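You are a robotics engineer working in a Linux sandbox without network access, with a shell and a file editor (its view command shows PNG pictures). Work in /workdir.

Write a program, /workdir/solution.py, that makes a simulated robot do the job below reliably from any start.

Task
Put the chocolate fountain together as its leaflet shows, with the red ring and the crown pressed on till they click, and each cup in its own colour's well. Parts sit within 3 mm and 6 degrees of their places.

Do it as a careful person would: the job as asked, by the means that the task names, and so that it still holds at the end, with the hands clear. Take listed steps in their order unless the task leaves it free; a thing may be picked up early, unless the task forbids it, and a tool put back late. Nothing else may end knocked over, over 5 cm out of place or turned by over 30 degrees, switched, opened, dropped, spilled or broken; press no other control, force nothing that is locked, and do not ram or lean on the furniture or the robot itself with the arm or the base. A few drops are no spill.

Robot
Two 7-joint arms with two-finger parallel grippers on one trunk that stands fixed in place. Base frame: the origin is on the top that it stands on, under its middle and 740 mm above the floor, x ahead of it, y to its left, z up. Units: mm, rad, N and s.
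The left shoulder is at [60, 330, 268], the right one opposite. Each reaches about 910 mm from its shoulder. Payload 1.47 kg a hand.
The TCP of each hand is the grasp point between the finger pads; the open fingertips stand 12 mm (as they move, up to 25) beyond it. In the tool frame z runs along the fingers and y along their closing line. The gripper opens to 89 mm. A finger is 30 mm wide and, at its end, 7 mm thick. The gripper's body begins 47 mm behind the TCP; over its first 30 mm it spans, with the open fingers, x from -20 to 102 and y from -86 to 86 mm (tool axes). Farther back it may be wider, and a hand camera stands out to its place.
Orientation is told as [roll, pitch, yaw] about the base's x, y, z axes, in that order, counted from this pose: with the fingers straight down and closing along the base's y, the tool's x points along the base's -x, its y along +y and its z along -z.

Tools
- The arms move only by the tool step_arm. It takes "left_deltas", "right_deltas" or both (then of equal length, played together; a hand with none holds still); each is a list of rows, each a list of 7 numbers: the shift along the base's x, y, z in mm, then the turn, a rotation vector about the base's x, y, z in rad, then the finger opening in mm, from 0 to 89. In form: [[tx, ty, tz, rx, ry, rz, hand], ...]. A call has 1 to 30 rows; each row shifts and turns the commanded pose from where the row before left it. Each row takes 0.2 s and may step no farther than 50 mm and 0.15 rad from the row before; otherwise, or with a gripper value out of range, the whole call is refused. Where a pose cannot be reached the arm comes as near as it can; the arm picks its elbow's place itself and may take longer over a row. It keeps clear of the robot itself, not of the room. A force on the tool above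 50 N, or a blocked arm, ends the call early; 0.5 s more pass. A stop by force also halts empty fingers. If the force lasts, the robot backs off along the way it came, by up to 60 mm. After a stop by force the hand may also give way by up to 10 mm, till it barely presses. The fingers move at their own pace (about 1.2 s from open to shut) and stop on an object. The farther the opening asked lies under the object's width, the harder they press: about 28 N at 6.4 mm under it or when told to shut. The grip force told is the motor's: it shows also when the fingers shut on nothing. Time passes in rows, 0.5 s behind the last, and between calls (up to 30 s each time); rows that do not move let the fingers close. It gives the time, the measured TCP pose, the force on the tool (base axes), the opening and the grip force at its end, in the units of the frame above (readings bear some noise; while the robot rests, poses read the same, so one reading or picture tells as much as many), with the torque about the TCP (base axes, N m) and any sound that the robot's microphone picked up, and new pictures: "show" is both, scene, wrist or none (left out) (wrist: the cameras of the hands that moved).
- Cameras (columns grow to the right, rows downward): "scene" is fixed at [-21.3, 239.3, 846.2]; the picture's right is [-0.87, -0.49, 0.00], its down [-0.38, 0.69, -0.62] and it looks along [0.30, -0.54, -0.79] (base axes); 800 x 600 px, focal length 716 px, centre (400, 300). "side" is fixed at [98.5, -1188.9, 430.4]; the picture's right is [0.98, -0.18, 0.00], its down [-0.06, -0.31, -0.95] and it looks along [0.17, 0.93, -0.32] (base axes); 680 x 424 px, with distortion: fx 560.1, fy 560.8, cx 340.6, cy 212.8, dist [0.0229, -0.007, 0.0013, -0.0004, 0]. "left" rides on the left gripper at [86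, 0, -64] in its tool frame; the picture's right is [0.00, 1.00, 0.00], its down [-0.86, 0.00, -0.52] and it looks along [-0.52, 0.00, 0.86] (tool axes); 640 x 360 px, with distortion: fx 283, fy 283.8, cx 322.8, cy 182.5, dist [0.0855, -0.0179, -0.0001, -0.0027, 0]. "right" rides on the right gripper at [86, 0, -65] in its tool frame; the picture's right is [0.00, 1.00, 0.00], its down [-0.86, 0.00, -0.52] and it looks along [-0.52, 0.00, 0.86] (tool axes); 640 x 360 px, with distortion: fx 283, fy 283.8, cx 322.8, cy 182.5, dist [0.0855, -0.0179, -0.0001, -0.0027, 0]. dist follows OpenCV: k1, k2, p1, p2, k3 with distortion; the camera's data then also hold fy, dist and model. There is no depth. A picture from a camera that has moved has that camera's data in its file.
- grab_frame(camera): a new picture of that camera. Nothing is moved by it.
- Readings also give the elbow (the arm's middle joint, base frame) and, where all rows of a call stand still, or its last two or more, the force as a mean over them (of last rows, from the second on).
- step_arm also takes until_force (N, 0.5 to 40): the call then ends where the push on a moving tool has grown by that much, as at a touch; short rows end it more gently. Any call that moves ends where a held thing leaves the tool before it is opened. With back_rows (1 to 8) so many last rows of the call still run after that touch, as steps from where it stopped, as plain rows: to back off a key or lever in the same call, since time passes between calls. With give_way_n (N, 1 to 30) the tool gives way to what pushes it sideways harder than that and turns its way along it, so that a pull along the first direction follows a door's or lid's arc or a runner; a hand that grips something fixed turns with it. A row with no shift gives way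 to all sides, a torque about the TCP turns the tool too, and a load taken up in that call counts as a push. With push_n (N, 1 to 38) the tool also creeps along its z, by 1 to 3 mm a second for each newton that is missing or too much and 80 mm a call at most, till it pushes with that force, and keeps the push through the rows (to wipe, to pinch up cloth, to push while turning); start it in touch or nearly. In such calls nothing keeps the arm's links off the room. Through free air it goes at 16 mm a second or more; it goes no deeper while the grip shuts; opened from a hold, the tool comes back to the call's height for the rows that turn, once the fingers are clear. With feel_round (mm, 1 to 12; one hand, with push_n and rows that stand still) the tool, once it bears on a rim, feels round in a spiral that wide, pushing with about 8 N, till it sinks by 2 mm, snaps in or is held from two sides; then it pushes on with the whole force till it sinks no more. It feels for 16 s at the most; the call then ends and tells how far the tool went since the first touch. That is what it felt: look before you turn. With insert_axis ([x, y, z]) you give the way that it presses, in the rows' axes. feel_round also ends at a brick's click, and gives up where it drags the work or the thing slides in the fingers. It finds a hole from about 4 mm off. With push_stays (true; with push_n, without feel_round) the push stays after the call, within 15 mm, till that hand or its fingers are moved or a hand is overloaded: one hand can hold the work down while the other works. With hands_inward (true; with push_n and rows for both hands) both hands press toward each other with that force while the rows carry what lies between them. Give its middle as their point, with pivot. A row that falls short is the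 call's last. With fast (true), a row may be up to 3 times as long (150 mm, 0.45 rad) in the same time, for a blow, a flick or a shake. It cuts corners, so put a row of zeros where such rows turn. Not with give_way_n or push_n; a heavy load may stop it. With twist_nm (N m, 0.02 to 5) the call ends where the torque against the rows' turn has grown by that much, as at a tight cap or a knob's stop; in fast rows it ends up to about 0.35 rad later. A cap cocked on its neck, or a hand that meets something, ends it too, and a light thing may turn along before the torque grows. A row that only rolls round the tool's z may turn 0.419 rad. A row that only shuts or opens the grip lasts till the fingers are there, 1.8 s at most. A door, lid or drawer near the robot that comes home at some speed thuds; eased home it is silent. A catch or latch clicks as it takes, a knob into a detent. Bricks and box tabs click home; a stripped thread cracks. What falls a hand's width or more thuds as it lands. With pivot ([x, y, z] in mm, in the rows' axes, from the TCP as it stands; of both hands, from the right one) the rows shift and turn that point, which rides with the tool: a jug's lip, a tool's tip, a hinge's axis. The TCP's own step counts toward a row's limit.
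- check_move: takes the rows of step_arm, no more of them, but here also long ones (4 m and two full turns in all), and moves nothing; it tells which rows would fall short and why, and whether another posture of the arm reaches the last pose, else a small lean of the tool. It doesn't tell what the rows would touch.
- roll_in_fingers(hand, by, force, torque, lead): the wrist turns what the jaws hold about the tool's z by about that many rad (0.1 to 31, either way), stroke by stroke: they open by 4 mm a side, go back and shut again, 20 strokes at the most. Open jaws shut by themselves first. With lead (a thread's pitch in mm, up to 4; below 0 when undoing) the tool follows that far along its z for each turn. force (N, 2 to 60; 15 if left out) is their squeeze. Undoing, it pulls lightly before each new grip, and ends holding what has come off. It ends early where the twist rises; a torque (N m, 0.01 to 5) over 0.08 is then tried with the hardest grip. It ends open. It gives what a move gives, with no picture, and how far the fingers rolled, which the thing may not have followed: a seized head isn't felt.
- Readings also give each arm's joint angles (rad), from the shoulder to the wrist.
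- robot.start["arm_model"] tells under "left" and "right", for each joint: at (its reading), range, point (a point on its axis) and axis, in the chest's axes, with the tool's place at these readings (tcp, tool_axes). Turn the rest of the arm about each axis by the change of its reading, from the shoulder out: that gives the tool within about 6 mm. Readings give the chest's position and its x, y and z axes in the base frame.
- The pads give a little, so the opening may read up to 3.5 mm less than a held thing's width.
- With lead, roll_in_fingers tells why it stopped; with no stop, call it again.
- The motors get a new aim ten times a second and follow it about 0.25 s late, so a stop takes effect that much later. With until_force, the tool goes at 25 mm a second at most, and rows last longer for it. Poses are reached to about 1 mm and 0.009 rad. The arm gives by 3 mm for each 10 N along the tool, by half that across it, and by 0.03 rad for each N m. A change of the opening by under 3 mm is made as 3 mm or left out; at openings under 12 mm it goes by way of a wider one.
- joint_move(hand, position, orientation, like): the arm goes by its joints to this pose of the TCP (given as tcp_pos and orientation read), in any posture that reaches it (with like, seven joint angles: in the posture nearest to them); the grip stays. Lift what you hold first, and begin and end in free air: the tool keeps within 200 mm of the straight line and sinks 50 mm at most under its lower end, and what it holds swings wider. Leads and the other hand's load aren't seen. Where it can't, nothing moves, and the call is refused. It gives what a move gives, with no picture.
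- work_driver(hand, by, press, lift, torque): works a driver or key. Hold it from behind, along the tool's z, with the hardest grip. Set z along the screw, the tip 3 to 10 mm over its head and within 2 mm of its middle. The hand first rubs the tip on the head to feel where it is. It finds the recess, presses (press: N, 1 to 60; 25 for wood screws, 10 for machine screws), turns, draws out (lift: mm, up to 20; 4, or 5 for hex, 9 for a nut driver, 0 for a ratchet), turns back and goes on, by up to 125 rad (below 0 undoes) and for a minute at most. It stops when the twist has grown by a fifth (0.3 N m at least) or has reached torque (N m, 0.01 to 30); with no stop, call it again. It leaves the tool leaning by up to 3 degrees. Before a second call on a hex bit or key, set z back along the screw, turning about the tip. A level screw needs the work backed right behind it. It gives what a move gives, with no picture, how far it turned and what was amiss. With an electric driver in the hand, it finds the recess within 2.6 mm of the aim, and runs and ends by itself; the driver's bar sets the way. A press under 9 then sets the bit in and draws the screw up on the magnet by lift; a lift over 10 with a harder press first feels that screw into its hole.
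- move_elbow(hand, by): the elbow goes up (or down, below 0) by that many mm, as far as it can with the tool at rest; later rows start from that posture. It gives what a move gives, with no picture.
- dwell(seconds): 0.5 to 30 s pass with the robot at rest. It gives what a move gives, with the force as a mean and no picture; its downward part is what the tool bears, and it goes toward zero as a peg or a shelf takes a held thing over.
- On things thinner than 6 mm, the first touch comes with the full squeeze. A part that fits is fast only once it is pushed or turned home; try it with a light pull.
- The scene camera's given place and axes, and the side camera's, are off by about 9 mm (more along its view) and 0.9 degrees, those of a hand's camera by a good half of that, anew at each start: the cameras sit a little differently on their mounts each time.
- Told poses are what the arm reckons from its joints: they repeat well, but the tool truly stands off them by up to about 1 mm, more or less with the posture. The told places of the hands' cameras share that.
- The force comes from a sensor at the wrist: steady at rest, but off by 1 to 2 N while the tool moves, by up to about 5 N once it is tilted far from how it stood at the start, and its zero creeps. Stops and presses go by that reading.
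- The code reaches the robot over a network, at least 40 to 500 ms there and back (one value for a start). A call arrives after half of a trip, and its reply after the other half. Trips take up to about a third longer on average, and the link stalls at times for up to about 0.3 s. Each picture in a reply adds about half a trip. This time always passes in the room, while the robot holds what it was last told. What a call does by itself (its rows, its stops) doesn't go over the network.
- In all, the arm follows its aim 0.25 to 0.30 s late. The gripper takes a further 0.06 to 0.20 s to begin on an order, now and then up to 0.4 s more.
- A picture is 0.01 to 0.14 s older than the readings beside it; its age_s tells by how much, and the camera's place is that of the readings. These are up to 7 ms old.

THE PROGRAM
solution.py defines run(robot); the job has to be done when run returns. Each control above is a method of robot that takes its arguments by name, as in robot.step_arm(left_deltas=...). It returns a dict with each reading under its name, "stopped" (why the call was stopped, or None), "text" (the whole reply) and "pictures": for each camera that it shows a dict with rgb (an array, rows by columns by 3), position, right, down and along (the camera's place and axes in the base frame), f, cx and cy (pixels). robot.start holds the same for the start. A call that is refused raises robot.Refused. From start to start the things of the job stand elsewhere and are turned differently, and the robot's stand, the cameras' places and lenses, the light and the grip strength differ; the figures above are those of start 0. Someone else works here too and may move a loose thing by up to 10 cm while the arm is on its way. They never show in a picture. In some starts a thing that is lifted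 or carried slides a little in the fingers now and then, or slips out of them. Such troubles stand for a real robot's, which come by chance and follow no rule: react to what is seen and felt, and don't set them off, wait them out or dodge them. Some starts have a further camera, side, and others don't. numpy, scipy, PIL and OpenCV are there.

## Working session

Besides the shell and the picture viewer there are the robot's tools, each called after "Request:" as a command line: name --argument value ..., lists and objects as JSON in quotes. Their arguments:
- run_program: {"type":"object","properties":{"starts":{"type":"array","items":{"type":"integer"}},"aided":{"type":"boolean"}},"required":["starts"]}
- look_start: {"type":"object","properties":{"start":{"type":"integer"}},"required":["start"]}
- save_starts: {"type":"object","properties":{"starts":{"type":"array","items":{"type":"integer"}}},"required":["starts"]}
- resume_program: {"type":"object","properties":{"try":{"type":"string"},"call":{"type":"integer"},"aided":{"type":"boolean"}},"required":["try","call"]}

Start 0 reads:
clock: 0.0
left_tcp_pos: [454.3, -87.4, 274.2]
left_orientation: [-0.003, 0.0, 0.0]
left_force: [0.0, 0.0, 0.0]
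left_wrist_torque: [0.0, 0.0, 0.0]
left_gripper_width: 89.0
left_finger_force: 0.0
left_joint angles: [0.806, 0.339, 0.007, 1.473, 0.0, 1.328, -2.327]
left_elbow: [161.1, 223.9, 527.0]
right_tcp_pos: [186.0, -710.3, 298.2]
right_orientation: [0.0, 0.0, 0.0]
right_force: [0.0, 0.0, 0.0]
right_wrist_torque: [0.0, 0.0, 0.0]
right_gripper_width: 89.0
right_finger_force: 0.1
right_joint angles: [-1.25, -0.265, -0.002, 2.114, 0.0, 1.293, 1.892]
right_elbow: [52.1, -305.0, 565.1]
chest position: [-0.0, -0.2, 268.0]
chest axes: [[1.0, 0.0, 0.0], [0.0, 1.0, 0.0], [0.0, 0.0, 1.0]]
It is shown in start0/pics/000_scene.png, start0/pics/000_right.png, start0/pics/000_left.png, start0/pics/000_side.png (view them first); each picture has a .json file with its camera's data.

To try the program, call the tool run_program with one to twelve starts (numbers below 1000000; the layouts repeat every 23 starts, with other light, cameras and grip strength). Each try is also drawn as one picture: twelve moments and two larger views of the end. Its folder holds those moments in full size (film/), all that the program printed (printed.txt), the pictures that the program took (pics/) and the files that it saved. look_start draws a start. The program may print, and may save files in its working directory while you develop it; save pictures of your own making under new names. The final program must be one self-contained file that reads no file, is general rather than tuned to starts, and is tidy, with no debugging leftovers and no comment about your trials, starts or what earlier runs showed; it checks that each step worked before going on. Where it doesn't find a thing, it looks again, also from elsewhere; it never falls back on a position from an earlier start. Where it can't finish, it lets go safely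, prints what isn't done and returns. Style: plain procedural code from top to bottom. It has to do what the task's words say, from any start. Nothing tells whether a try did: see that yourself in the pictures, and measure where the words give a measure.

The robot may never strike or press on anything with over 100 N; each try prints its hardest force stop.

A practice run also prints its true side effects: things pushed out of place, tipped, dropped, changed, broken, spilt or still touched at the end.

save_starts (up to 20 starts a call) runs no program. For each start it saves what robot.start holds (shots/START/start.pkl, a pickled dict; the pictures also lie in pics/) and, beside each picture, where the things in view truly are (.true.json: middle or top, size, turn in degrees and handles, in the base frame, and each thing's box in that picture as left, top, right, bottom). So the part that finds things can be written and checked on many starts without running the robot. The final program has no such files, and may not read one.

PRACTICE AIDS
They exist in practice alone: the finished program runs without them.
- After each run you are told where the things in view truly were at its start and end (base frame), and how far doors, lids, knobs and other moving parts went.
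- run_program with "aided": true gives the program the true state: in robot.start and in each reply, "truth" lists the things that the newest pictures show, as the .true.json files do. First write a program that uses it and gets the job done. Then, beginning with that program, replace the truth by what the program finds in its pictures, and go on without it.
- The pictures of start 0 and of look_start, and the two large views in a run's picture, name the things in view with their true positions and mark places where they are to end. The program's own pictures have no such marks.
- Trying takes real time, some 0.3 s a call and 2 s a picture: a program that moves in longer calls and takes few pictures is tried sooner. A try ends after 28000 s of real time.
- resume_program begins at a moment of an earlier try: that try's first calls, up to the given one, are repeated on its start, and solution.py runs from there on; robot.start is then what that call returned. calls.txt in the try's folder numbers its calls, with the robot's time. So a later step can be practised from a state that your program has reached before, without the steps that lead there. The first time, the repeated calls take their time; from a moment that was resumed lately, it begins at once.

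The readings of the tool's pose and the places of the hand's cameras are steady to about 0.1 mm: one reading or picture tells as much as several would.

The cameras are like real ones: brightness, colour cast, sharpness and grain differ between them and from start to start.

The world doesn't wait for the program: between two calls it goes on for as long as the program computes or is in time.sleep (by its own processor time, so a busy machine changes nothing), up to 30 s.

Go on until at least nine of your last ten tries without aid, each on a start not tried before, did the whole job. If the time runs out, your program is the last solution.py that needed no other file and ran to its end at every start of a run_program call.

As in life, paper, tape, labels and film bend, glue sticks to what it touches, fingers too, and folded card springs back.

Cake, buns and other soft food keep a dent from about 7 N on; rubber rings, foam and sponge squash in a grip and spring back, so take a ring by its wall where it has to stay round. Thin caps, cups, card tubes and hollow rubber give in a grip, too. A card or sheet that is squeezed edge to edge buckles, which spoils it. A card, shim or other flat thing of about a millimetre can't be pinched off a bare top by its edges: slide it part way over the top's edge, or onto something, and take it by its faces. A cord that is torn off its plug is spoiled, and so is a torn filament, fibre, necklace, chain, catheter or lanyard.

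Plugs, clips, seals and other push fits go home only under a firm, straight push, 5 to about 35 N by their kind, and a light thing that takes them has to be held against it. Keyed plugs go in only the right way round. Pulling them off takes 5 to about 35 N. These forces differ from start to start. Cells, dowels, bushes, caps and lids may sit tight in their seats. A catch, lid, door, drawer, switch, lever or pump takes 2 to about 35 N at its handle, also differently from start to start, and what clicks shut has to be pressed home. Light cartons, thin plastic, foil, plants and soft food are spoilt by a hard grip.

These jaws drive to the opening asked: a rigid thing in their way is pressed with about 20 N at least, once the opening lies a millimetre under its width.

```bash
cd /workdir; ls -laR . | head -50; cat start0/pics/*.json; nproc; free -g; python3 -c "import cv2,scipy,numpy,sys;print(cv2.__version__,scipy.__version__,numpy.__version__,sys.version)"
```

```text
.:
total 16
drwxr-xr-x  4 agent agent 4096 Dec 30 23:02 .
drwxr-xr-x 22 root  root  4096 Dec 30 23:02 ..
drwxr-xr-x  2 agent agent 4096 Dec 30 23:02 pics
drwxr-xr-x  3 agent agent 4096 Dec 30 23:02 start0

./pics:
total 8
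drwxr-xr-x 2 agent agent 4096 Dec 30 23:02 .
drwxr-xr-x 4 agent agent 4096 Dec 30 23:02 ..

./start0:
total 12
drwxr-xr-x 3 agent agent 4096 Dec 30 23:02 .
drwxr-xr-x 4 agent agent 4096 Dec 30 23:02 ..
drwxr-xr-x 2 agent agent 4096 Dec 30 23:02 pics

./start0/pics:
total 1836
drwxr-xr-x 2 agent agent   4096 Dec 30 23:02 .
drwxr-xr-x 3 agent agent   4096 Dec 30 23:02 ..
-rw-r--r-- 1 agent agent    271 Jan  1  1970 000_left.json
-rw-r--r-- 1 agent agent 324374 Jan  1  1970 000_left.png
-rw-r--r-- 1 agent agent    272 Jan  1  1970 000_right.json
-rw-r--r-- 1 agent agent 315732 Jan  1  1970 000_right.png
-rw-r--r-- 1 agent agent    193 Jan  1  1970 000_scene.json
-rw-r--r-- 1 agent agent 725506 Jan  1  1970 000_scene.png
-rw-r--r-- 1 agent agent    272 Jan  1  1970 000_side.json
-rw-r--r-- 1 agent agent 476384 Jan  1  1970 000_side.png
{"position": [368.8, -87.3, 338.4], "right": [0.0006, 1.0, -0.0023], "down": [0.856, 0.0006, 0.5169], "along": [0.5169, -0.0023, -0.856], "f": 283.0, "cx": 322.8, "cy": 182.5, "fy": 283.8, "dist": [0.0855, -0.0179, -0.0001, -0.0027, 0], "model": "radial", "age_s": 0.054}{"position": [100.4, -709.0, 363.3], "right": [0.0015, 1.0, 0.001], "down": [0.8561, -0.0018, 0.5168], "along": [0.5168, 0.0001, -0.8561], "f": 283.0, "cx": 322.8, "cy": 182.5, "fy": 283.8, "dist": [0.0855, -0.0179, -0.0001, -0.0027, 0], "model": "radial", "age_s": 0.031}{"position": [-21.3, 239.3, 846.2], "right": [-0.8741, -0.4858, 0.0], "down": [-0.3821, 0.6874, -0.6176], "along": [0.3, -0.5398, -0.7865], "f": 715.6, "cx": 400.0, "cy": 300.0, "age_s": 0.022}{"position": [98.5, -1188.9, 430.4], "right": [0.984, -0.1782, 0.0], "down": [-0.0565, -0.3119, -0.9484], "along": [0.169, 0.9333, -0.3169], "f": 560.1, "cx": 340.6, "cy": 212.8, "fy": 560.8, "dist": [0.0229, -0.007, 0.0013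, -0.0004, 0], "model": "radial", "age_s": 0.045}2
               total        used        free      shared  buff/cache   available
Mem:               3           0           3           0           0           3
Swap:              0           0           0
4.12.0 1.16.1 2.3.5 3.13.15 (main, Aug  5 2026, 12:25:43) [GCC 15.3.0]
```

View /workdir/start0/pics/000_scene.png

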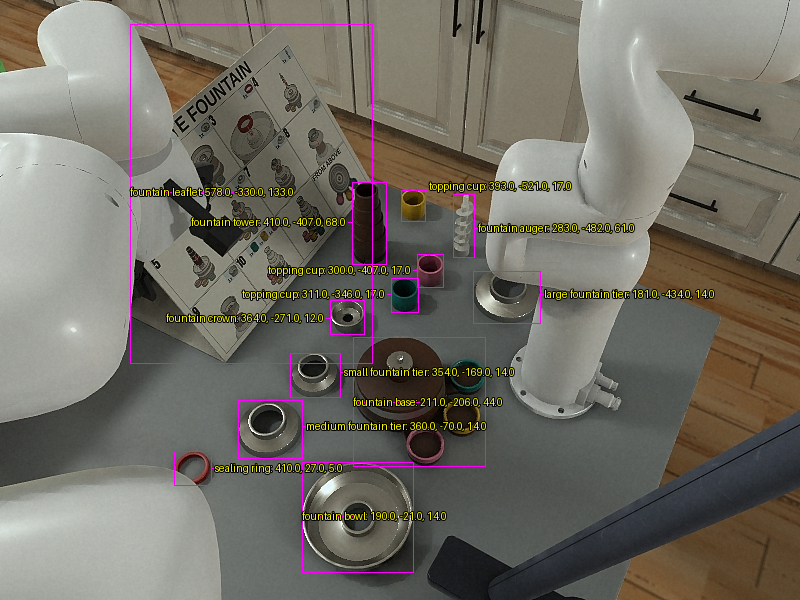

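View /workdir/start0/pics/000_right.png

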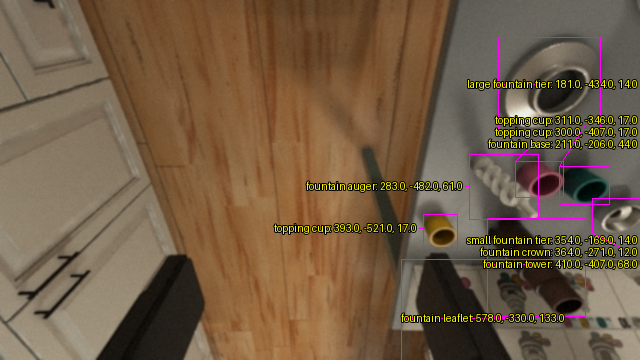

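View /workdir/start0/pics/000_left.png

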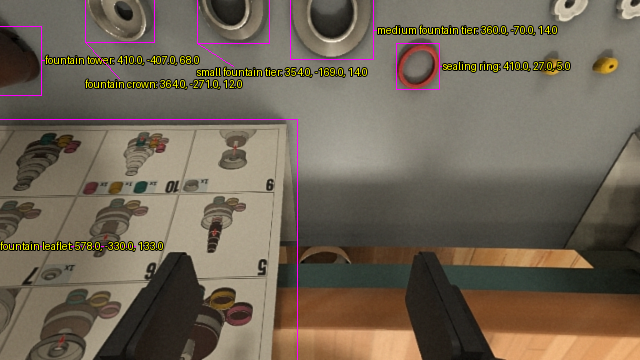

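View /workdir/start0/pics/000_side.png

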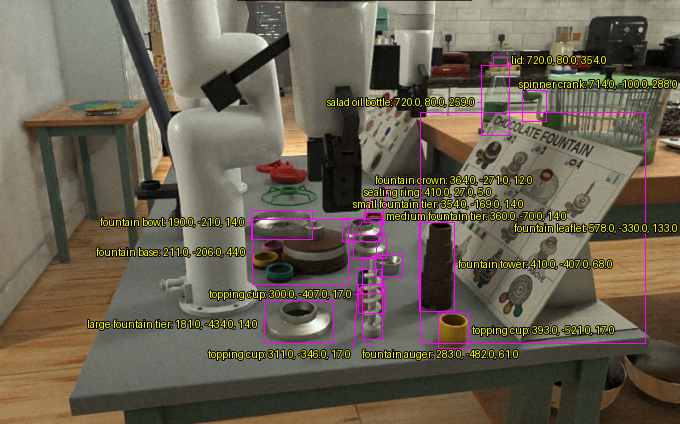

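Request:
save_starts --starts '[0,1,2,3,4,5,6,7,8,9,10,11,12,13,14,15,16,17,18,19]'

```text
shots/0: start.pkl, pics/000_scene.true.json, pics/000_right.true.json, pics/000_left.true.json, pics/000_side.true.json
shots/1: start.pkl, pics/000_scene.true.json, pics/000_right.true.json, pics/000_left.true.json, pics/000_side.true.json
shots/2: start.pkl, pics/000_scene.true.json, pics/000_right.true.json, pics/000_left.true.json, pics/000_side.true.json
shots/3: start.pkl, pics/000_scene.true.json, pics/000_right.true.json, pics/000_left.true.json, pics/000_side.true.json
shots/4: start.pkl, pics/000_scene.true.json, pics/000_right.true.json, pics/000_left.true.json, pics/000_side.true.json
shots/5: start.pkl, pics/000_scene.true.json, pics/000_right.true.json, pics/000_left.true.json, pics/000_side.true.json
shots/6: start.pkl, pics/000_scene.true.json, pics/000_right.true.json, pics/000_left.true.json, pics/000_side.true.json
shots/7: start.pkl, pics/000_scene.true.json, pics/000_right.true.json, pics/000_left.true.json, pics/000_side.true.json
shots/8: start.pkl, pics/000_scene.true.json, pics/000_right.true.json, pics/000_left.true.json, pics/000_side.true.json
shots/9: start.pkl, pics/000_scene.true.json, pics/000_right.true.json, pics/000_left.true.json, pics/000_side.true.json
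shots/10: start.pkl, pics/000_scene.true.json, pics/000_right.true.json, pics/000_left.true.json, pics/000_side.true.json
shots/11: start.pkl, pics/000_scene.true.json, pics/000_right.true.json, pics/000_left.true.json, pics/000_side.true.json
shots/12: start.pkl, pics/000_scene.true.json, pics/000_right.true.json, pics/000_left.true.json, pics/000_side.true.json
shots/13: start.pkl, pics/000_scene.true.json, pics/000_right.true.json, pics/000_left.true.json, pics/000_side.true.json
shots/14: start.pkl, pics/000_scene.true.json, pics/000_right.true.json, pics/000_left.true.json, pics/000_side.true.json
shots/15: start.pkl, pics/000_scene.true.json, pics/000_right.true.json, pics/000_left.true.json, pics/000_side.true.json
shots/16: start.pkl, pics/000_scene.true.json, pics/000_right.true.json, pics/000_left.true.json, pics/000_side.true.json
shots/17: start.pkl, pics/000_scene.true.json, pics/000_right.true.json, pics/000_left.true.json, pics/000_side.true.json
shots/18: start.pkl, pics/000_scene.true.json, pics/000_right.true.json, pics/000_left.true.json, pics/000_side.true.json
shots/19: start.pkl, pics/000_scene.true.json, pics/000_right.true.json, pics/000_left.true.json, pics/000_side.true.json
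```

```bash
cd /workdir; ls -R shots/0 shots/1; cat shots/0/pics/000_scene.true.json; echo; python3 -c "
import pickle
s=pickle.load(open('shots/0/start.pkl','rb'))
for k,v in s.items():
    if k=='pictures':
        for c,p in v.items(): print(c,{a:(b if a!='rgb' else b.shape) for a,b in p.items()})
    else: print(k,v)
"
```

```text
shots/0:
pics
start.pkl

shots/0/pics:
000_left.json
000_left.png
000_left.true.json
000_right.json
000_right.png
000_right.true.json
000_scene.json
000_scene.png
000_scene.true.json
000_side.json
000_side.png
000_side.true.json

shots/1:
pics
start.pkl

shots/1/pics:
000_left.json
000_left.png
000_left.true.json
000_right.json
000_right.png
000_right.true.json
000_scene.json
000_scene.png
000_scene.true.json
000_side.json
000_side.png
000_side.true.json
{"time_s": 0.0, "things": [{"name": "fountain base", "centre": [211.0, -206.0, 44.0], "size": [169.0, 182.0, 87.0], "yaw": -90.0, "tilt": 0, "foot_top_z": [0.0, 87.0], "box": [353, 337, 485, 466]}, {"name": "fountain bowl", "centre": [190.0, -21.0, 14.0], "size": [132.0, 132.0, 28.0], "yaw": 172.0, "tilt": 0, "foot_top_z": [0.0, 28.0], "box": [302, 462, 413, 572]}, {"name": "fountain auger", "centre": [283.0, -482.0, 61.0], "size": [26.0, 27.0, 122.0], "yaw": -94.0, "tilt": 0, "foot_top_z": [0.0, 122.0], "box": [453, 194, 474, 257]}, {"name": "fountain tower", "centre": [410.0, -407.0, 68.0], "size": [53.0, 53.0, 136.0], "yaw": -138.0, "tilt": 0, "foot_top_z": [0.0, 136.0], "box": [352, 182, 386, 264]}, {"name": "large fountain tier", "centre": [181.0, -434.0, 14.0], "size": [104.0, 104.0, 27.0], "yaw": 150.0, "tilt": 0, "foot_top_z": [0.0, 27.0], "box": [473, 271, 540, 323]}, {"name": "medium fountain tier", "centre": [360.0, -70.0, 14.0], "size": [86.0, 86.0, 27.0], "yaw": -90.0, "tilt":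 0, "foot_top_z": [0.0, 27.0], "box": [238, 400, 302, 458]}, {"name": "small fountain tier", "centre": [354.0, -169.0, 14.0], "size": [70.0, 70.0, 27.0], "yaw": -92.0, "tilt": 0, "foot_top_z": [0.0, 27.0], "box": [290, 353, 340, 397]}, {"name": "topping cup", "centre": [300.0, -407.0, 17.0], "size": [40.0, 40.0, 34.0], "yaw": -74.0, "tilt": 0, "foot_top_z": [0.0, 34.0], "box": [417, 254, 443, 287]}, {"name": "topping cup", "centre": [393.0, -521.0, 17.0], "size": [40.0, 40.0, 34.0], "yaw": 121.0, "tilt": 0, "foot_top_z": [0.0, 34.0], "box": [401, 190, 425, 221]}, {"name": "topping cup", "centre": [311.0, -346.0, 17.0], "size": [40.0, 40.0, 34.0], "yaw": -93.0, "tilt": 0, "foot_top_z": [0.0, 34.0], "box": [391, 278, 418, 312]}, {"name": "sealing ring", "centre": [410.0, 27.0, 5.0], "size": [42.0, 44.0, 10.0], "yaw": 5.0, "tilt": 0, "foot_top_z": [0.0, 10.0], "box": [174, 451, 211, 485]}, {"name": "fountain crown", "centre": [364.0, -271.0, 12.0], "size": [48.0, 50.0, 24.0], "yaw": -80.0, "tilt": 0, "foot_top_z": [0.0, 24.0], "box": [330, 300, 364, 334]}, {"name": "spinner crank", "centre": [714.0, -100.0, 288.0], "handles": [[706.0, -100.0, 295.0]], "moves": "turns", "axis": [-1.0, 0.0, 0.0], "pivot": [746.0, -100.0, 245.0], "now": 0.0, "shut_open": [0.0, 360.0]}, {"name": "salad oil bottle", "centre": [720.0, 80.0, 259.0], "size": [56.0, 56.0, 198.0], "yaw": 170.0, "tilt": 0, "foot_top_z": [160.0, 358.0]}, {"name": "lid", "centre": [720.0, 80.0, 354.0], "size": [32.0, 32.0, 16.0], "yaw": 170.0, "tilt": 0, "foot_top_z": [346.0, 362.0]}, {"name": "fountain leaflet", "centre": [578.0, -330.0, 133.0], "size": [420.0, 193.0, 265.0], "yaw": -88.0, "tilt": 0, "foot_top_z": [0.0, 265.0], "box": [130, 24, 372, 363]}]}
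stopped None
text clock: 0.0
left_tcp_pos: [454.3, -87.4, 274.2]
left_orientation: [-0.003, 0.0, 0.0]
left_force: [0.0, 0.0, 0.0]
left_wrist_torque: [0.0, 0.0, 0.0]
left_gripper_width: 89.0
left_finger_force: 0.0
left_joint angles: [0.806, 0.339, 0.007, 1.473, 0.0, 1.328, -2.327]
left_elbow: [161.1, 223.9, 527.0]
right_tcp_pos: [186.0, -710.3, 298.2]
right_orientation: [0.0, 0.0, 0.0]
right_force: [0.0, 0.0, 0.0]
right_wrist_torque: [0.0, 0.0, 0.0]
right_gripper_width: 89.0
right_finger_force: 0.1
right_joint angles: [-1.25, -0.265, -0.002, 2.114, 0.0, 1.293, 1.892]
right_elbow: [52.1, -305.0, 565.1]
chest position: [-0.0, -0.2, 268.0]
chest axes: [[1.0, 0.0, 0.0], [0.0, 1.0, 0.0], [0.0, 0.0, 1.0]]
clock 0.0
left_tcp_pos [454.3, -87.4, 274.2]
left_orientation [-0.003, 0.0, 0.0]
left_force [0.0, 0.0, 0.0]
left_wrist_torque [0.0, 0.0, 0.0]
left_gripper_width 89.0
left_finger_force 0.0
left_joint angles [0.806, 0.339, 0.007, 1.473, 0.0, 1.328, -2.327]
left_elbow [161.1, 223.9, 527.0]
right_tcp_pos [186.0, -710.3, 298.2]
right_orientation [0.0, 0.0, 0.0]
right_force [0.0, 0.0, 0.0]
right_wrist_torque [0.0, 0.0, 0.0]
right_gripper_width 89.0
right_finger_force 0.1
right_joint angles [-1.25, -0.265, -0.002, 2.114, 0.0, 1.293, 1.892]
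right_elbow [52.1, -305.0, 565.1]
chest position [-0.0, -0.2, 268.0]
chest axes [[1.0, 0.0, 0.0], [0.0, 1.0, 0.0], [0.0, 0.0, 1.0]]
scene {'position': array([-21.3, 239.3, 846.2]), 'right': array([-0.8741, -0.4858,  0.    ]), 'down': array([-0.3821,  0.6874, -0.6176]), 'along': array([ 0.3   , -0.5398, -0.7865]), 'f': 715.6, 'cx': 400.0, 'cy': 300.0, 'age_s': 0.022, 'rgb': (600, 800, 3)}
right {'position': array([ 100.4, -709. ,  363.3]), 'right': array([0.0015, 1.    , 0.001 ]), 'down': array([ 0.8561, -0.0018,  0.5168]), 'along': array([ 5.168e-01,  1.000e-04, -8.561e-01]), 'f': 283.0, 'cx': 322.8, 'cy': 182.5, 'fy': 283.8, 'dist': array([ 0.0855, -0.0179, -0.0001, -0.0027,  0.    ]), 'model': 'radial', 'age_s': 0.031, 'rgb': (360, 640, 3)}
left {'position': array([368.8, -87.3, 338.4]), 'right': array([ 6.0e-04,  1.0e+00, -2.3e-03]), 'down': array([8.560e-01, 6.000e-04, 5.169e-01]), 'along': array([ 0.5169, -0.0023, -0.856 ]), 'f': 283.0, 'cx': 322.8, 'cy': 182.5, 'fy': 283.8, 'dist': array([ 0.0855, -0.0179, -0.0001, -0.0027,  0.    ]), 'model': 'radial', 'age_s': 0.054, 'rgb': (360, 640, 3)}
side {'position': array([   98.5, -1188.9,   430.4]), 'right': array([ 0.984 , -0.1782,  0.    ]), 'down': array([-0.0565, -0.3119, -0.9484]), 'along': array([ 0.169 ,  0.9333, -0.3169]), 'f': 560.1, 'cx': 340.6, 'cy': 212.8, 'fy': 560.8, 'dist': array([ 0.0229, -0.007 ,  0.0013, -0.0004,  0.    ]), 'model': 'radial', 'age_s': 0.045, 'rgb': (424, 680, 3)}
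arm_model {'left': {'at': [0.80669, 0.33772, 0.00768, 1.47323, -0.0007, 1.32872, -2.32705], 'range': [[-3.05433, 3.05433], [-2.02458, 2.05949], [-3.05433, 3.05433], [-0.05236, 3.15905], [-3.05433, 3.05433], [-1.65806, 3.10669], [-3.05433, 3.05433]], 'point': [[60.0, 330.0, 0.0], [60.0, 330.0, 0.0], [127.2, 259.9, 276.5], [161.2, 223.9, 259.1], [402.2, -31.4, 252.9], [402.2, -31.4, 252.9], [454.4, -86.9, 156.1]], 'axis': [[0.0, 0.0, -1.0], [0.722, 0.6919, 0.0], [-0.2293, 0.2392, -0.9435], [0.727, 0.6866, -0.0025], [-0.6665, 0.7066, 0.2378], [0.7271, 0.6865, -0.0019], [0.0, 0.0028, 1.0]], 'slides': [False, False, False, False, False, False, False], 'tcp': [454.4, -87.3, 6.3], 'tool_axes': [[-1.0, -0.0004, 0.0], [-0.0004, 1.0, -0.0028], [0.0, -0.0028, -1.0]]}, 'right': {'at': [-1.24931, -0.26477, -0.00122, 2.11324, -0.00035, 1.29364, 1.89194], 'range': [[-3.05433, 3.05433], [-2.02458, 2.05949], [-3.05433, 3.05433], [-0.05236, 3.15905], [-3.05433, 3.05433], [-1.65806, 3.10669], [-3.05433, 3.05433]], 'point': [[60.0, -330.0, 0.0], [60.0, -330.0, 0.0], [35.8, -257.2, 282.8], [51.7, -305.3, 296.6], [162.1, -638.1, 277.2], [162.1, -638.1, 277.2], [186.0, -710.2, 180.2]], 'axis': [[0.0, 0.0, 1.0], [0.9488, 0.316, 0.0], [-0.0827, 0.2483, 0.9651], [0.9492, 0.3148, 0.0003], [0.3029, -0.9128, -0.2741], [0.9491, 0.3149, 0.0], [-0.0002, 0.0005, -1.0]], 'slides': [False, False, False, False, False, False, False], 'tcp': [186.0, -710.1, 30.4], 'tool_axes': [[-1.0, 0.0007, 0.0002], [0.0007, 1.0, 0.0005], [-0.0002, 0.0005, -1.0]]}}
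```

Request:
save_starts --starts '[20,21,22,23,24,25,26,27,28,29,30,31,32,33,34,35,36,37,38,39]'

```text
shots/20: start.pkl, pics/000_scene.true.json, pics/000_right.true.json, pics/000_left.true.json, pics/000_side.true.json
shots/21: start.pkl, pics/000_scene.true.json, pics/000_right.true.json, pics/000_left.true.json, pics/000_side.true.json
shots/22: start.pkl, pics/000_scene.true.json, pics/000_right.true.json, pics/000_left.true.json, pics/000_side.true.json
shots/23: start.pkl, pics/000_scene.true.json, pics/000_right.true.json, pics/000_left.true.json, pics/000_side.true.json
shots/24: start.pkl, pics/000_scene.true.json, pics/000_right.true.json, pics/000_left.true.json, pics/000_side.true.json
shots/25: start.pkl, pics/000_scene.true.json, pics/000_right.true.json, pics/000_left.true.json, pics/000_side.true.json
shots/26: start.pkl, pics/000_scene.true.json, pics/000_right.true.json, pics/000_left.true.json, pics/000_side.true.json
shots/27: start.pkl, pics/000_scene.true.json, pics/000_right.true.json, pics/000_left.true.json, pics/000_side.true.json
shots/28: start.pkl, pics/000_scene.true.json, pics/000_right.true.json, pics/000_left.true.json, pics/000_side.true.json
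shots/29: start.pkl, pics/000_scene.true.json, pics/000_right.true.json, pics/000_left.true.json, pics/000_side.true.json
shots/30: start.pkl, pics/000_scene.true.json, pics/000_right.true.json, pics/000_left.true.json, pics/000_side.true.json
shots/31: start.pkl, pics/000_scene.true.json, pics/000_right.true.json, pics/000_left.true.json, pics/000_side.true.json
shots/32: start.pkl, pics/000_scene.true.json, pics/000_right.true.json, pics/000_left.true.json, pics/000_side.true.json
shots/33: start.pkl, pics/000_scene.true.json, pics/000_right.true.json, pics/000_left.true.json, pics/000_side.true.json
shots/34: start.pkl, pics/000_scene.true.json, pics/000_right.true.json, pics/000_left.true.json, pics/000_side.true.json
shots/35: start.pkl, pics/000_scene.true.json, pics/000_right.true.json, pics/000_left.true.json, pics/000_side.true.json
shots/36: start.pkl, pics/000_scene.true.json, pics/000_right.true.json, pics/000_left.true.json, pics/000_side.true.json
shots/37: start.pkl, pics/000_scene.true.json, pics/000_right.true.json, pics/000_left.true.json, pics/000_side.true.json
shots/38: start.pkl, pics/000_scene.true.json, pics/000_right.true.json, pics/000_left.true.json, pics/000_side.true.json
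shots/39: start.pkl, pics/000_scene.true.json, pics/000_right.true.json, pics/000_left.true.json, pics/000_side.true.json
```

```bash
cd /workdir; mkdir -p dev; cat > dev/common.py <<'E'
import pickle, json, glob, os, numpy as np, cv2
def load(n): return pickle.load(open(f'/workdir/shots/{n}/start.pkl','rb'))
def truth(n):
    T={}
    out=[]
    for f in sorted(glob.glob(f'/workdir/shots/{n}/pics/*.true.json')):
        for t in json.load(open(f))['things']:
            if not any(o['name']==t['name'] and o['centre']==t['centre'] for o in out): out.append(t)
    return out
def save(p,rgb): cv2.imwrite(p,np.ascontiguousarray(rgb[...,::-1]))
def sheet(ims,cols,scale=1.0,labels=None):
    ims=[cv2.resize(i,None,fx=scale,fy=scale,interpolation=cv2.INTER_AREA if scale<1 else cv2.INTER_CUBIC) for i in ims]
    h=max(i.shape[0] for i in ims); w=max(i.shape[1] for i in ims)
    rows=(len(ims)+cols-1)//cols
    S=np.zeros((rows*h,cols*w,3),np.uint8)
    for k,i in enumerate(ims):
        r,c=divmod(k,cols); S[r*h:r*h+i.shape[0],c*w:c*w+i.shape[1]]=i
        if labels: cv2.putText(S,str(labels[k]),(c*w+4,r*h+18),0,0.6,(0,255,0),2)
    return S
E
cd dev; python3 -c "
from common import *
for n in range(40):
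    s=load(n); T=truth(n)
    print(n,list(s['pictures']),s['left_tcp_pos'],s['left_orientation'],s['right_tcp_pos'],s['right_orientation'],s['pictures']['scene']['position'],s['pictures']['scene']['f'],s['chest position'])
for n in range(24):
    T=truth(n)
    print(n,'; '.join(t['name'].replace('fountain','').replace('topping','').strip()+' %d,%d'%tuple(t['centre'][:2])+(' y%d'%t['yaw'] if 'base' in t['name'] or 'leaflet' in t['name'] else '') for t in T if 'fount' in t['name'] or 'cup' in t['name'] or 'ring' in t['name']))
for k in range(2):
    ns=range(k*12,k*12+12)
    save(f'/tmp/s{k}.png',sheet([load(n)['pictures']['scene']['rgb'] for n in ns],4,0.6,list(ns)))
"
```

```text
0 ['scene', 'right', 'left', 'side'] [454.3, -87.4, 274.2] [-0.003, 0.0, 0.0] [186.0, -710.3, 298.2] [0.0, 0.0, 0.0] [-21.3 239.3 846.2] 715.6 [-0.0, -0.2, 268.0]
1 ['scene', 'right', 'left', 'side'] [463.0, -5.6, 282.1] [0.0, 0.0, 0.0] [410.2, -464.0, 320.6] [0.0, 0.0, 0.0] [1421. -312. 1351.] 824.2 [0.2, 0.1, 268.3]
2 ['scene', 'right', 'left', 'side'] [490.4, -8.6, 284.0] [0.0, 0.0, 0.0] [359.7, -465.0, 361.9] [0.0, 0.0, 0.002] [-114.2  197.8  773.2] 732.4 [0.0, -0.0, 268.0]
3 ['scene', 'right', 'left', 'side'] [388.4, -51.6, 315.4] [0.0, 0.0, 0.0] [68.6, -730.7, 273.7] [0.0, 0.0, 0.0] [ 792.7 -135.7  838.8] 617.8 [0.0, 0.0, 268.0]
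4 ['scene', 'right', 'left', 'side'] [461.9, -28.8, 288.5] [0.0, 0.0, 0.0] [68.6, -730.4, 289.2] [0.0, 0.0, 0.002] [ 819.7 -195.8  819.3] 708.2 [0.1, 0.1, 268.2]
5 ['scene', 'right', 'left', 'side'] [455.7, -78.8, 282.2] [0.0, 0.0, 0.0] [186.4, -710.3, 364.0] [-0.002, -0.004, -0.005] [ 45.3 136.  906.5] 779.8 [-0.1, 0.1, 267.8]
6 ['scene', 'right', 'left', 'side'] [462.9, -0.4, 325.4] [0.0, -0.002, 0.0] [369.1, -416.3, 360.1] [0.002, -0.001, 0.0] [  32.2 -822.6  777.9] 565.0 [0.1, -0.2, 267.9]
7 ['scene', 'right', 'left', 'side'] [388.9, -36.2, 324.9] [0.0, 0.0, 0.0] [408.2, -519.6, 311.6] [0.002, 0.002, -0.002] [-139.7  267.9  699.9] 685.3 [0.2, -0.2, 267.9]
8 ['scene', 'right', 'left', 'side'] [385.2, -69.3, 360.6] [0.0, 0.0, 0.0] [68.2, -730.4, 306.8] [0.0, 0.0, 0.0] [ -5.  274.4 737.7] 665.2 [0.1, -0.0, 268.0]
9 ['scene', 'right', 'left', 'side'] [454.3, -88.3, 273.2] [-0.002, 0.002, 0.002] [365.5, -489.3, 364.1] [0.0, 0.0, 0.0] [  -60.4 -1071.   1093.2] 824.2 [0.0, -0.0, 268.1]
10 ['scene', 'right', 'left', 'side'] [319.3, -26.8, 364.3] [0.0, 0.0, 0.0] [67.5, -730.9, 328.8] [0.0, 0.0, 0.0] [628.8 136.6 789.3] 537.6 [-0.1, -0.2, 268.0]
11 ['scene', 'right', 'left', 'side'] [459.1, -61.6, 234.5] [0.0, 0.0, 0.002] [68.2, -730.4, 327.4] [0.0, 0.0, -0.002] [ 810.7 -839.6  641.8] 656.7 [0.0, -0.1, 268.0]
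12 ['scene', 'right', 'left', 'side'] [462.9, -3.7, 341.7] [0.0, 0.0, 0.0] [186.6, -710.0, 338.8] [0.0, 0.0, 0.0] [811.  -24.4 769.9] 609.1 [-0.1, -0.1, 268.0]
13 ['scene', 'right', 'left', 'side'] [462.6, -13.6, 363.5] [0.0, 0.0, -0.002] [68.2, -730.4, 330.6] [0.0, 0.0, 0.0] [ 828.5 -133.   838.8] 614.6 [0.1, -0.0, 268.0]
14 ['scene', 'right', 'left', 'side'] [389.8, -37.0, 310.5] [0.0, -0.002, -0.002] [383.5, -410.2, 338.1] [0.002, -0.002, 0.001] [-212.5  257.   943.4] 751.0 [-0.2, -0.0, 267.9]
15 ['scene', 'right', 'left', 'side'] [462.2, -21.0, 272.5] [0.0, 0.0, 0.0] [415.1, -488.5, 300.8] [0.0, 0.0, -0.002] [-115.6  265.5  864.2] 653.8 [-0.1, -0.0, 267.8]
16 ['scene', 'right', 'left', 'side'] [459.6, -52.9, 234.1] [0.0, 0.0, 0.0] [351.7, -517.8, 260.3] [-0.002, 0.0, -0.002] [ -3.6 242.4 738. ] 603.8 [0.0, 0.0, 268.0]
17 ['scene', 'right', 'left', 'side'] [462.5, -16.1, 359.2] [0.0, 0.0, 0.0] [387.9, -510.0, 325.1] [0.0, 0.0, 0.0] [ -23.8 -857.5  734.9] 758.6 [-0.0, 0.0, 267.9]
18 ['scene', 'right', 'left', 'side'] [318.8, -34.1, 365.1] [0.0, 0.0, 0.0] [364.4, -437.1, 311.7] [0.0, -0.002, 0.002] [  86.6 -804.   709.6] 728.7 [-0.1, -0.2, 268.2]
19 ['scene', 'right', 'left', 'side'] [461.8, -30.8, 280.9] [0.0, 0.0, 0.0] [68.2, -730.3, 340.2] [0.0, 0.0, 0.0] [1121.2 -458.2 1037.8] 824.2 [0.0, -0.1, 267.9]
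20 ['scene', 'right', 'left', 'side'] [390.2, -37.7, 328.0] [-0.002, 0.001, 0.003] [366.5, -525.7, 319.4] [0.0, -0.002, 0.0] [-137.4  302.6  769. ] 738.0 [0.1, -0.1, 267.9]
21 ['scene', 'right', 'left', 'side'] [462.8, -9.4, 279.2] [0.0, 0.0, 0.0] [68.3, -730.5, 337.6] [0.0, 0.0, 0.0] [654.9 -67.1 889.7] 557.2 [-0.0, 0.1, 268.1]
22 ['scene', 'right', 'left', 'side'] [462.7, -13.5, 282.7] [0.0, 0.0, 0.0] [68.4, -730.4, 310.1] [0.0, 0.0, 0.0] [  623.2 -1068.7   600.7] 708.0 [-0.1, -0.1, 268.0]
23 ['scene', 'right', 'left', 'side'] [462.3, -21.6, 336.4] [-0.002, 0.0, 0.0] [360.4, -402.4, 318.9] [0.0, 0.0, 0.0] [  32.7 -942.1  618.9] 710.4 [-0.0, -0.1, 268.0]
24 ['scene', 'right', 'left', 'side'] [387.2, 54.7, 332.6] [-0.002, -0.002, -0.002] [388.8, -413.1, 296.2] [0.0, 0.0, 0.0] [ 914.9 -223.9  775.9] 713.9 [-0.1, 0.0, 268.1]
25 ['scene', 'right', 'left', 'side'] [462.9, -9.2, 304.6] [0.0, 0.0, 0.0] [423.8, -492.2, 301.2] [0.0, 0.0, 0.0] [ 93.7 191.3 878.9] 750.8 [-0.1, -0.0, 268.1]
26 ['scene', 'right', 'left', 'side'] [461.7, -30.3, 332.7] [0.0, 0.0, 0.0] [186.1, -710.4, 351.3] [0.0, 0.0, -0.002] [ 864.9 -697.9  688.1] 630.3 [0.0, -0.1, 268.1]
27 ['scene', 'right', 'left', 'side'] [386.5, -64.3, 341.2] [0.0, 0.0, 0.002] [68.3, -730.4, 350.2] [0.0, 0.0, 0.0] [919.9 -90.1 659.1] 638.8 [0.1, 0.0, 267.8]
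28 ['scene', 'right', 'left', 'side'] [462.0, -18.6, 265.8] [0.0, 0.002, 0.0] [386.1, -493.1, 279.8] [0.0, 0.0, 0.0] [ 140.9 -921.7  682.9] 666.5 [-0.1, 0.0, 268.0]
29 ['scene', 'right', 'left', 'side'] [455.3, -82.2, 292.6] [0.0, 0.0, 0.0] [385.1, -414.3, 329.2] [-0.002, -0.002, 0.0] [ -645.4 -1779.7  1294.1] 824.2 [0.0, -0.2, 267.9]
30 ['scene', 'right', 'left', 'side'] [453.7, -91.9, 277.6] [-0.002, 0.0, 0.0] [186.4, -710.1, 301.3] [0.0, 0.0, 0.0] [-211.1  209.3  692.2] 691.9 [-0.0, 0.1, 268.0]
31 ['scene', 'right', 'left', 'side'] [389.2, -42.9, 337.6] [0.0, 0.0, 0.0] [68.4, -730.3, 311.6] [0.0, 0.0, 0.0] [-103.1  331.6 1138.7] 824.2 [0.1, -0.2, 268.0]
32 ['scene', 'right', 'left', 'side'] [386.2, -65.4, 304.6] [0.0, 0.0, 0.0] [397.1, -503.2, 299.1] [0.0, 0.002, 0.0] [-158.6  298.1  752.2] 824.2 [0.2, 0.1, 268.0]
33 ['scene', 'right', 'left', 'side'] [388.5, -49.4, 296.6] [0.0, 0.0, 0.0] [68.4, -730.6, 319.8] [0.0, 0.0, 0.0] [1208.6  -85.4 1472.2] 824.2 [-0.1, 0.1, 268.0]
34 ['scene', 'right', 'left', 'side'] [458.6, -58.0, 233.9] [0.0, 0.002, 0.002] [68.4, -730.5, 302.6] [0.0, 0.002, 0.002] [ 788.9 -507.9  832.4] 674.4 [0.0, -0.2, 267.8]
35 ['scene', 'right', 'left', 'side'] [458.9, -59.6, 256.2] [0.0, 0.0, 0.0] [186.3, -709.7, 269.1] [0.002, 0.002, 0.003] [  961.9 -1144.1   757.2] 824.2 [-0.2, 0.2, 268.2]
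36 ['scene', 'right', 'left', 'side'] [388.0, -54.2, 309.2] [-0.002, -0.002, -0.002] [68.0, -729.8, 360.3] [0.0, -0.004, -0.002] [776.8 -43.2 857. ] 550.9 [-0.1, -0.1, 268.0]
37 ['scene', 'right', 'left', 'side'] [389.5, -38.5, 304.9] [-0.002, 0.0, 0.0] [478.5, -433.2, 291.7] [0.0, 0.0, 0.0] [712.2 470.6 696.9] 655.7 [-0.0, 0.0, 268.0]
38 ['scene', 'right', 'left', 'side'] [461.8, -22.1, 349.6] [0.001, 0.0, -0.005] [360.8, -289.9, 328.3] [0.002, -0.002, 0.0] [388.4 427.8 834.6] 824.2 [0.0, -0.1, 268.0]
39 ['scene', 'right', 'left', 'side'] [387.4, -56.5, 302.2] [0.001, 0.0, 0.0] [421.7, -482.5, 306.9] [0.0, 0.0, 0.0] [ 127.2 -909.2  679.4] 711.2 [-0.1, -0.0, 267.9]
0 base 211,-206 y-90; bowl 190,-21; auger 283,-482; tower 410,-407; large  tier 181,-434; medium  tier 360,-70; small  tier 354,-169; cup 300,-407; cup 393,-521; cup 311,-346; sealing ring 410,27; crown 364,-271; leaflet 578,-330 y-88
1 base 258,-75 y-176; bowl 92,149; auger 368,-330; tower 454,-269; large  tier 237,-283; medium  tier 434,120; small  tier 432,-24; cup 449,-345; cup 493,-181; cup 407,-191; sealing ring 555,141; crown 455,-115; leaflet 637,-171 y-91
2 base 298,-270 y-90; bowl 186,-100; auger 287,-575; tower 461,-321; large  tier 182,-438; medium  tier 448,11; small  tier 368,-103; cup 478,-421; cup 480,-526; cup 357,-390; sealing ring 306,-9; crown 351,-460
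3 base 231,-309 y-98; bowl 182,-90; auger 352,-549; tower 232,-617; large  tier 134,-503; medium  tier 345,-146; small  tier 395,-260; cup 420,-573; cup 318,-460; cup 503,-140; sealing ring 359,-6; crown 405,-381
4 base 248,-320 y-90; bowl 170,-91; auger 345,-581; tower 411,-573; large  tier 69,-467; medium  tier 346,-112; small  tier 400,-276; cup 250,-604; cup 393,-392; cup 199,-456; sealing ring 364,-16; crown 448,-80
5 base 270,-272 y-85; bowl 243,-89; auger 336,-558; tower 350,-439; large  tier 221,-505; medium  tier 538,-54; small  tier 469,-181; cup 447,-553; cup 406,-368; cup 376,-105; sealing ring 404,41; crown 446,-304
6 base 314,-271 y-93; bowl 167,-5; auger 364,-569; tower 459,-522; large  tier 151,-495; medium  tier 410,-120; small  tier 480,-218; cup 468,-297; cup 304,-470; cup 400,-404; sealing ring 549,-92; crown 303,-110
7 base 211,-314 y-178; bowl 195,-26; auger 386,-522; tower 372,-445; large  tier 260,-488; medium  tier 362,-103; small  tier 356,-266; cup 464,-396; cup 488,-578; cup 449,-498; sealing ring 566,-101; crown 471,-314; leaflet 634,-380 y-90
8 base 235,-316 y-92; bowl 191,-45; auger 395,-586; tower 317,-531; large  tier 64,-532; medium  tier 366,-158; small  tier 416,-273; cup 201,-528; cup 420,-509; cup 318,-458; sealing ring 231,-170; crown 373,-360
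9 base 317,-288 y-90; bowl 271,-99; auger 295,-427; tower 396,-478; large  tier 178,-510; medium  tier 472,-119; small  tier 468,-238; cup 394,-552; cup 471,-464; cup 165,-260; sealing ring 473,-1; crown 477,-362
10 base 223,-287 y-87; bowl 235,-91; auger 310,-528; tower 391,-549; large  tier 189,-558; medium  tier 364,-115; small  tier 409,-253; cup 82,-422; cup 412,-472; cup 265,-414; sealing ring 511,-124; crown 400,-372; perch ring 230,130
11 base 245,-400 y-85; bowl 98,-183; auger 339,-669; tower 114,-641; large  tier 7,-520; medium  tier 266,-223; small  tier 452,-161; cup 387,-411; cup 364,-597; cup 387,-506; sealing ring 276,-98; crown 257,-575
12 base 240,-328 y-84; bowl 174,-132; auger 314,-622; tower 411,-496; large  tier 164,-494; medium  tier 458,-125; small  tier 422,-264; cup 400,-580; cup 342,-179; cup 274,-486; sealing ring 326,-8; crown 422,-407
13 base 226,-325 y-91; bowl 209,-128; auger 365,-616; tower 335,-524; large  tier 142,-536; medium  tier 356,-133; small  tier 407,-334; cup 270,-618; cup 365,-434; cup 255,-535; sealing ring 349,-20; crown 526,-149
14 base 303,-131 y-93; bowl 184,86; auger 369,-445; tower 458,-273; large  tier 260,-377; medium  tier 433,49; small  tier 461,-86; cup 477,-405; cup 377,-313; cup 98,-143; sealing ring 517,152; crown 469,-187; leaflet 634,-280 y-90
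15 base 241,-65 y1; bowl 188,118; auger 418,-247; tower 444,-325; large  tier 210,-252; medium  tier 457,116; small  tier 444,-21; cup 196,-358; cup 378,-108; cup 359,-242; sealing ring 317,145; crown 449,-169; leaflet 630,-171 y-92
16 base 274,-262 y-93; bowl 139,-71; auger 498,-468; tower 436,-539; large  tier 185,-441; medium  tier 456,-212; small  tier 550,-99; cup 342,-467; cup 451,-385; cup 308,-551; sealing ring 324,-8; crown 443,-310
17 base 260,-292 y-79; bowl 133,-83; auger 371,-564; tower 441,-454; large  tier 267,-514; medium  tier 460,-51; small  tier 446,-176; cup 363,-471; cup 479,-525; cup 418,-325; sealing ring 271,-35; crown 135,-472; leaflet 634,-380 y-90
18 base 240,-135 y0; bowl 178,103; auger 365,-418; tower 428,-458; large  tier 195,-334; medium  tier 447,-23; small  tier 396,-125; cup 388,-322; cup 463,-310; cup 257,-460; sealing ring 296,163; crown 432,-213; leaflet 634,-280 y-90
19 base 248,-320 y-90; bowl 47,-176; auger 296,-534; tower 399,-544; large  tier 142,-504; medium  tier 359,-167; small  tier 471,-129; cup 323,-611; cup 301,-466; cup 234,-608; sealing ring 249,-140; crown 419,-409
20 base 298,-270 y-90; bowl 180,-82; auger 383,-571; tower 472,-526; large  tier 211,-455; medium  tier 334,-103; small  tier 469,-228; cup 391,-493; cup 474,-402; cup 120,-203; sealing ring 370,24; crown 464,-331; leaflet 634,-380 y-90
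21 base 239,-305 y-90; bowl 228,-136; auger 289,-595; tower 202,-604; large  tier 62,-474; medium  tier 397,-124; small  tier 389,-251; cup 417,-398; cup 404,-545; cup 230,-459; sealing ring 120,-27; crown 335,-531
22 base 269,-374 y-91; bowl 86,-130; auger 301,-638; tower 364,-533; large  tier 166,-534; medium  tier 360,-220; small  tier 521,-173; cup 259,-569; cup 240,-650; cup 270,-250; sealing ring 215,-42; crown 410,-337
23 base 211,-206 y-90; bowl 190,-21; auger 283,-482; tower 410,-407; large  tier 181,-434; medium  tier 360,-70; small  tier 354,-169; cup 300,-407; cup 393,-521; cup 311,-346; sealing ring 410,27; crown 364,-271; leaflet 578,-330 y-88
```

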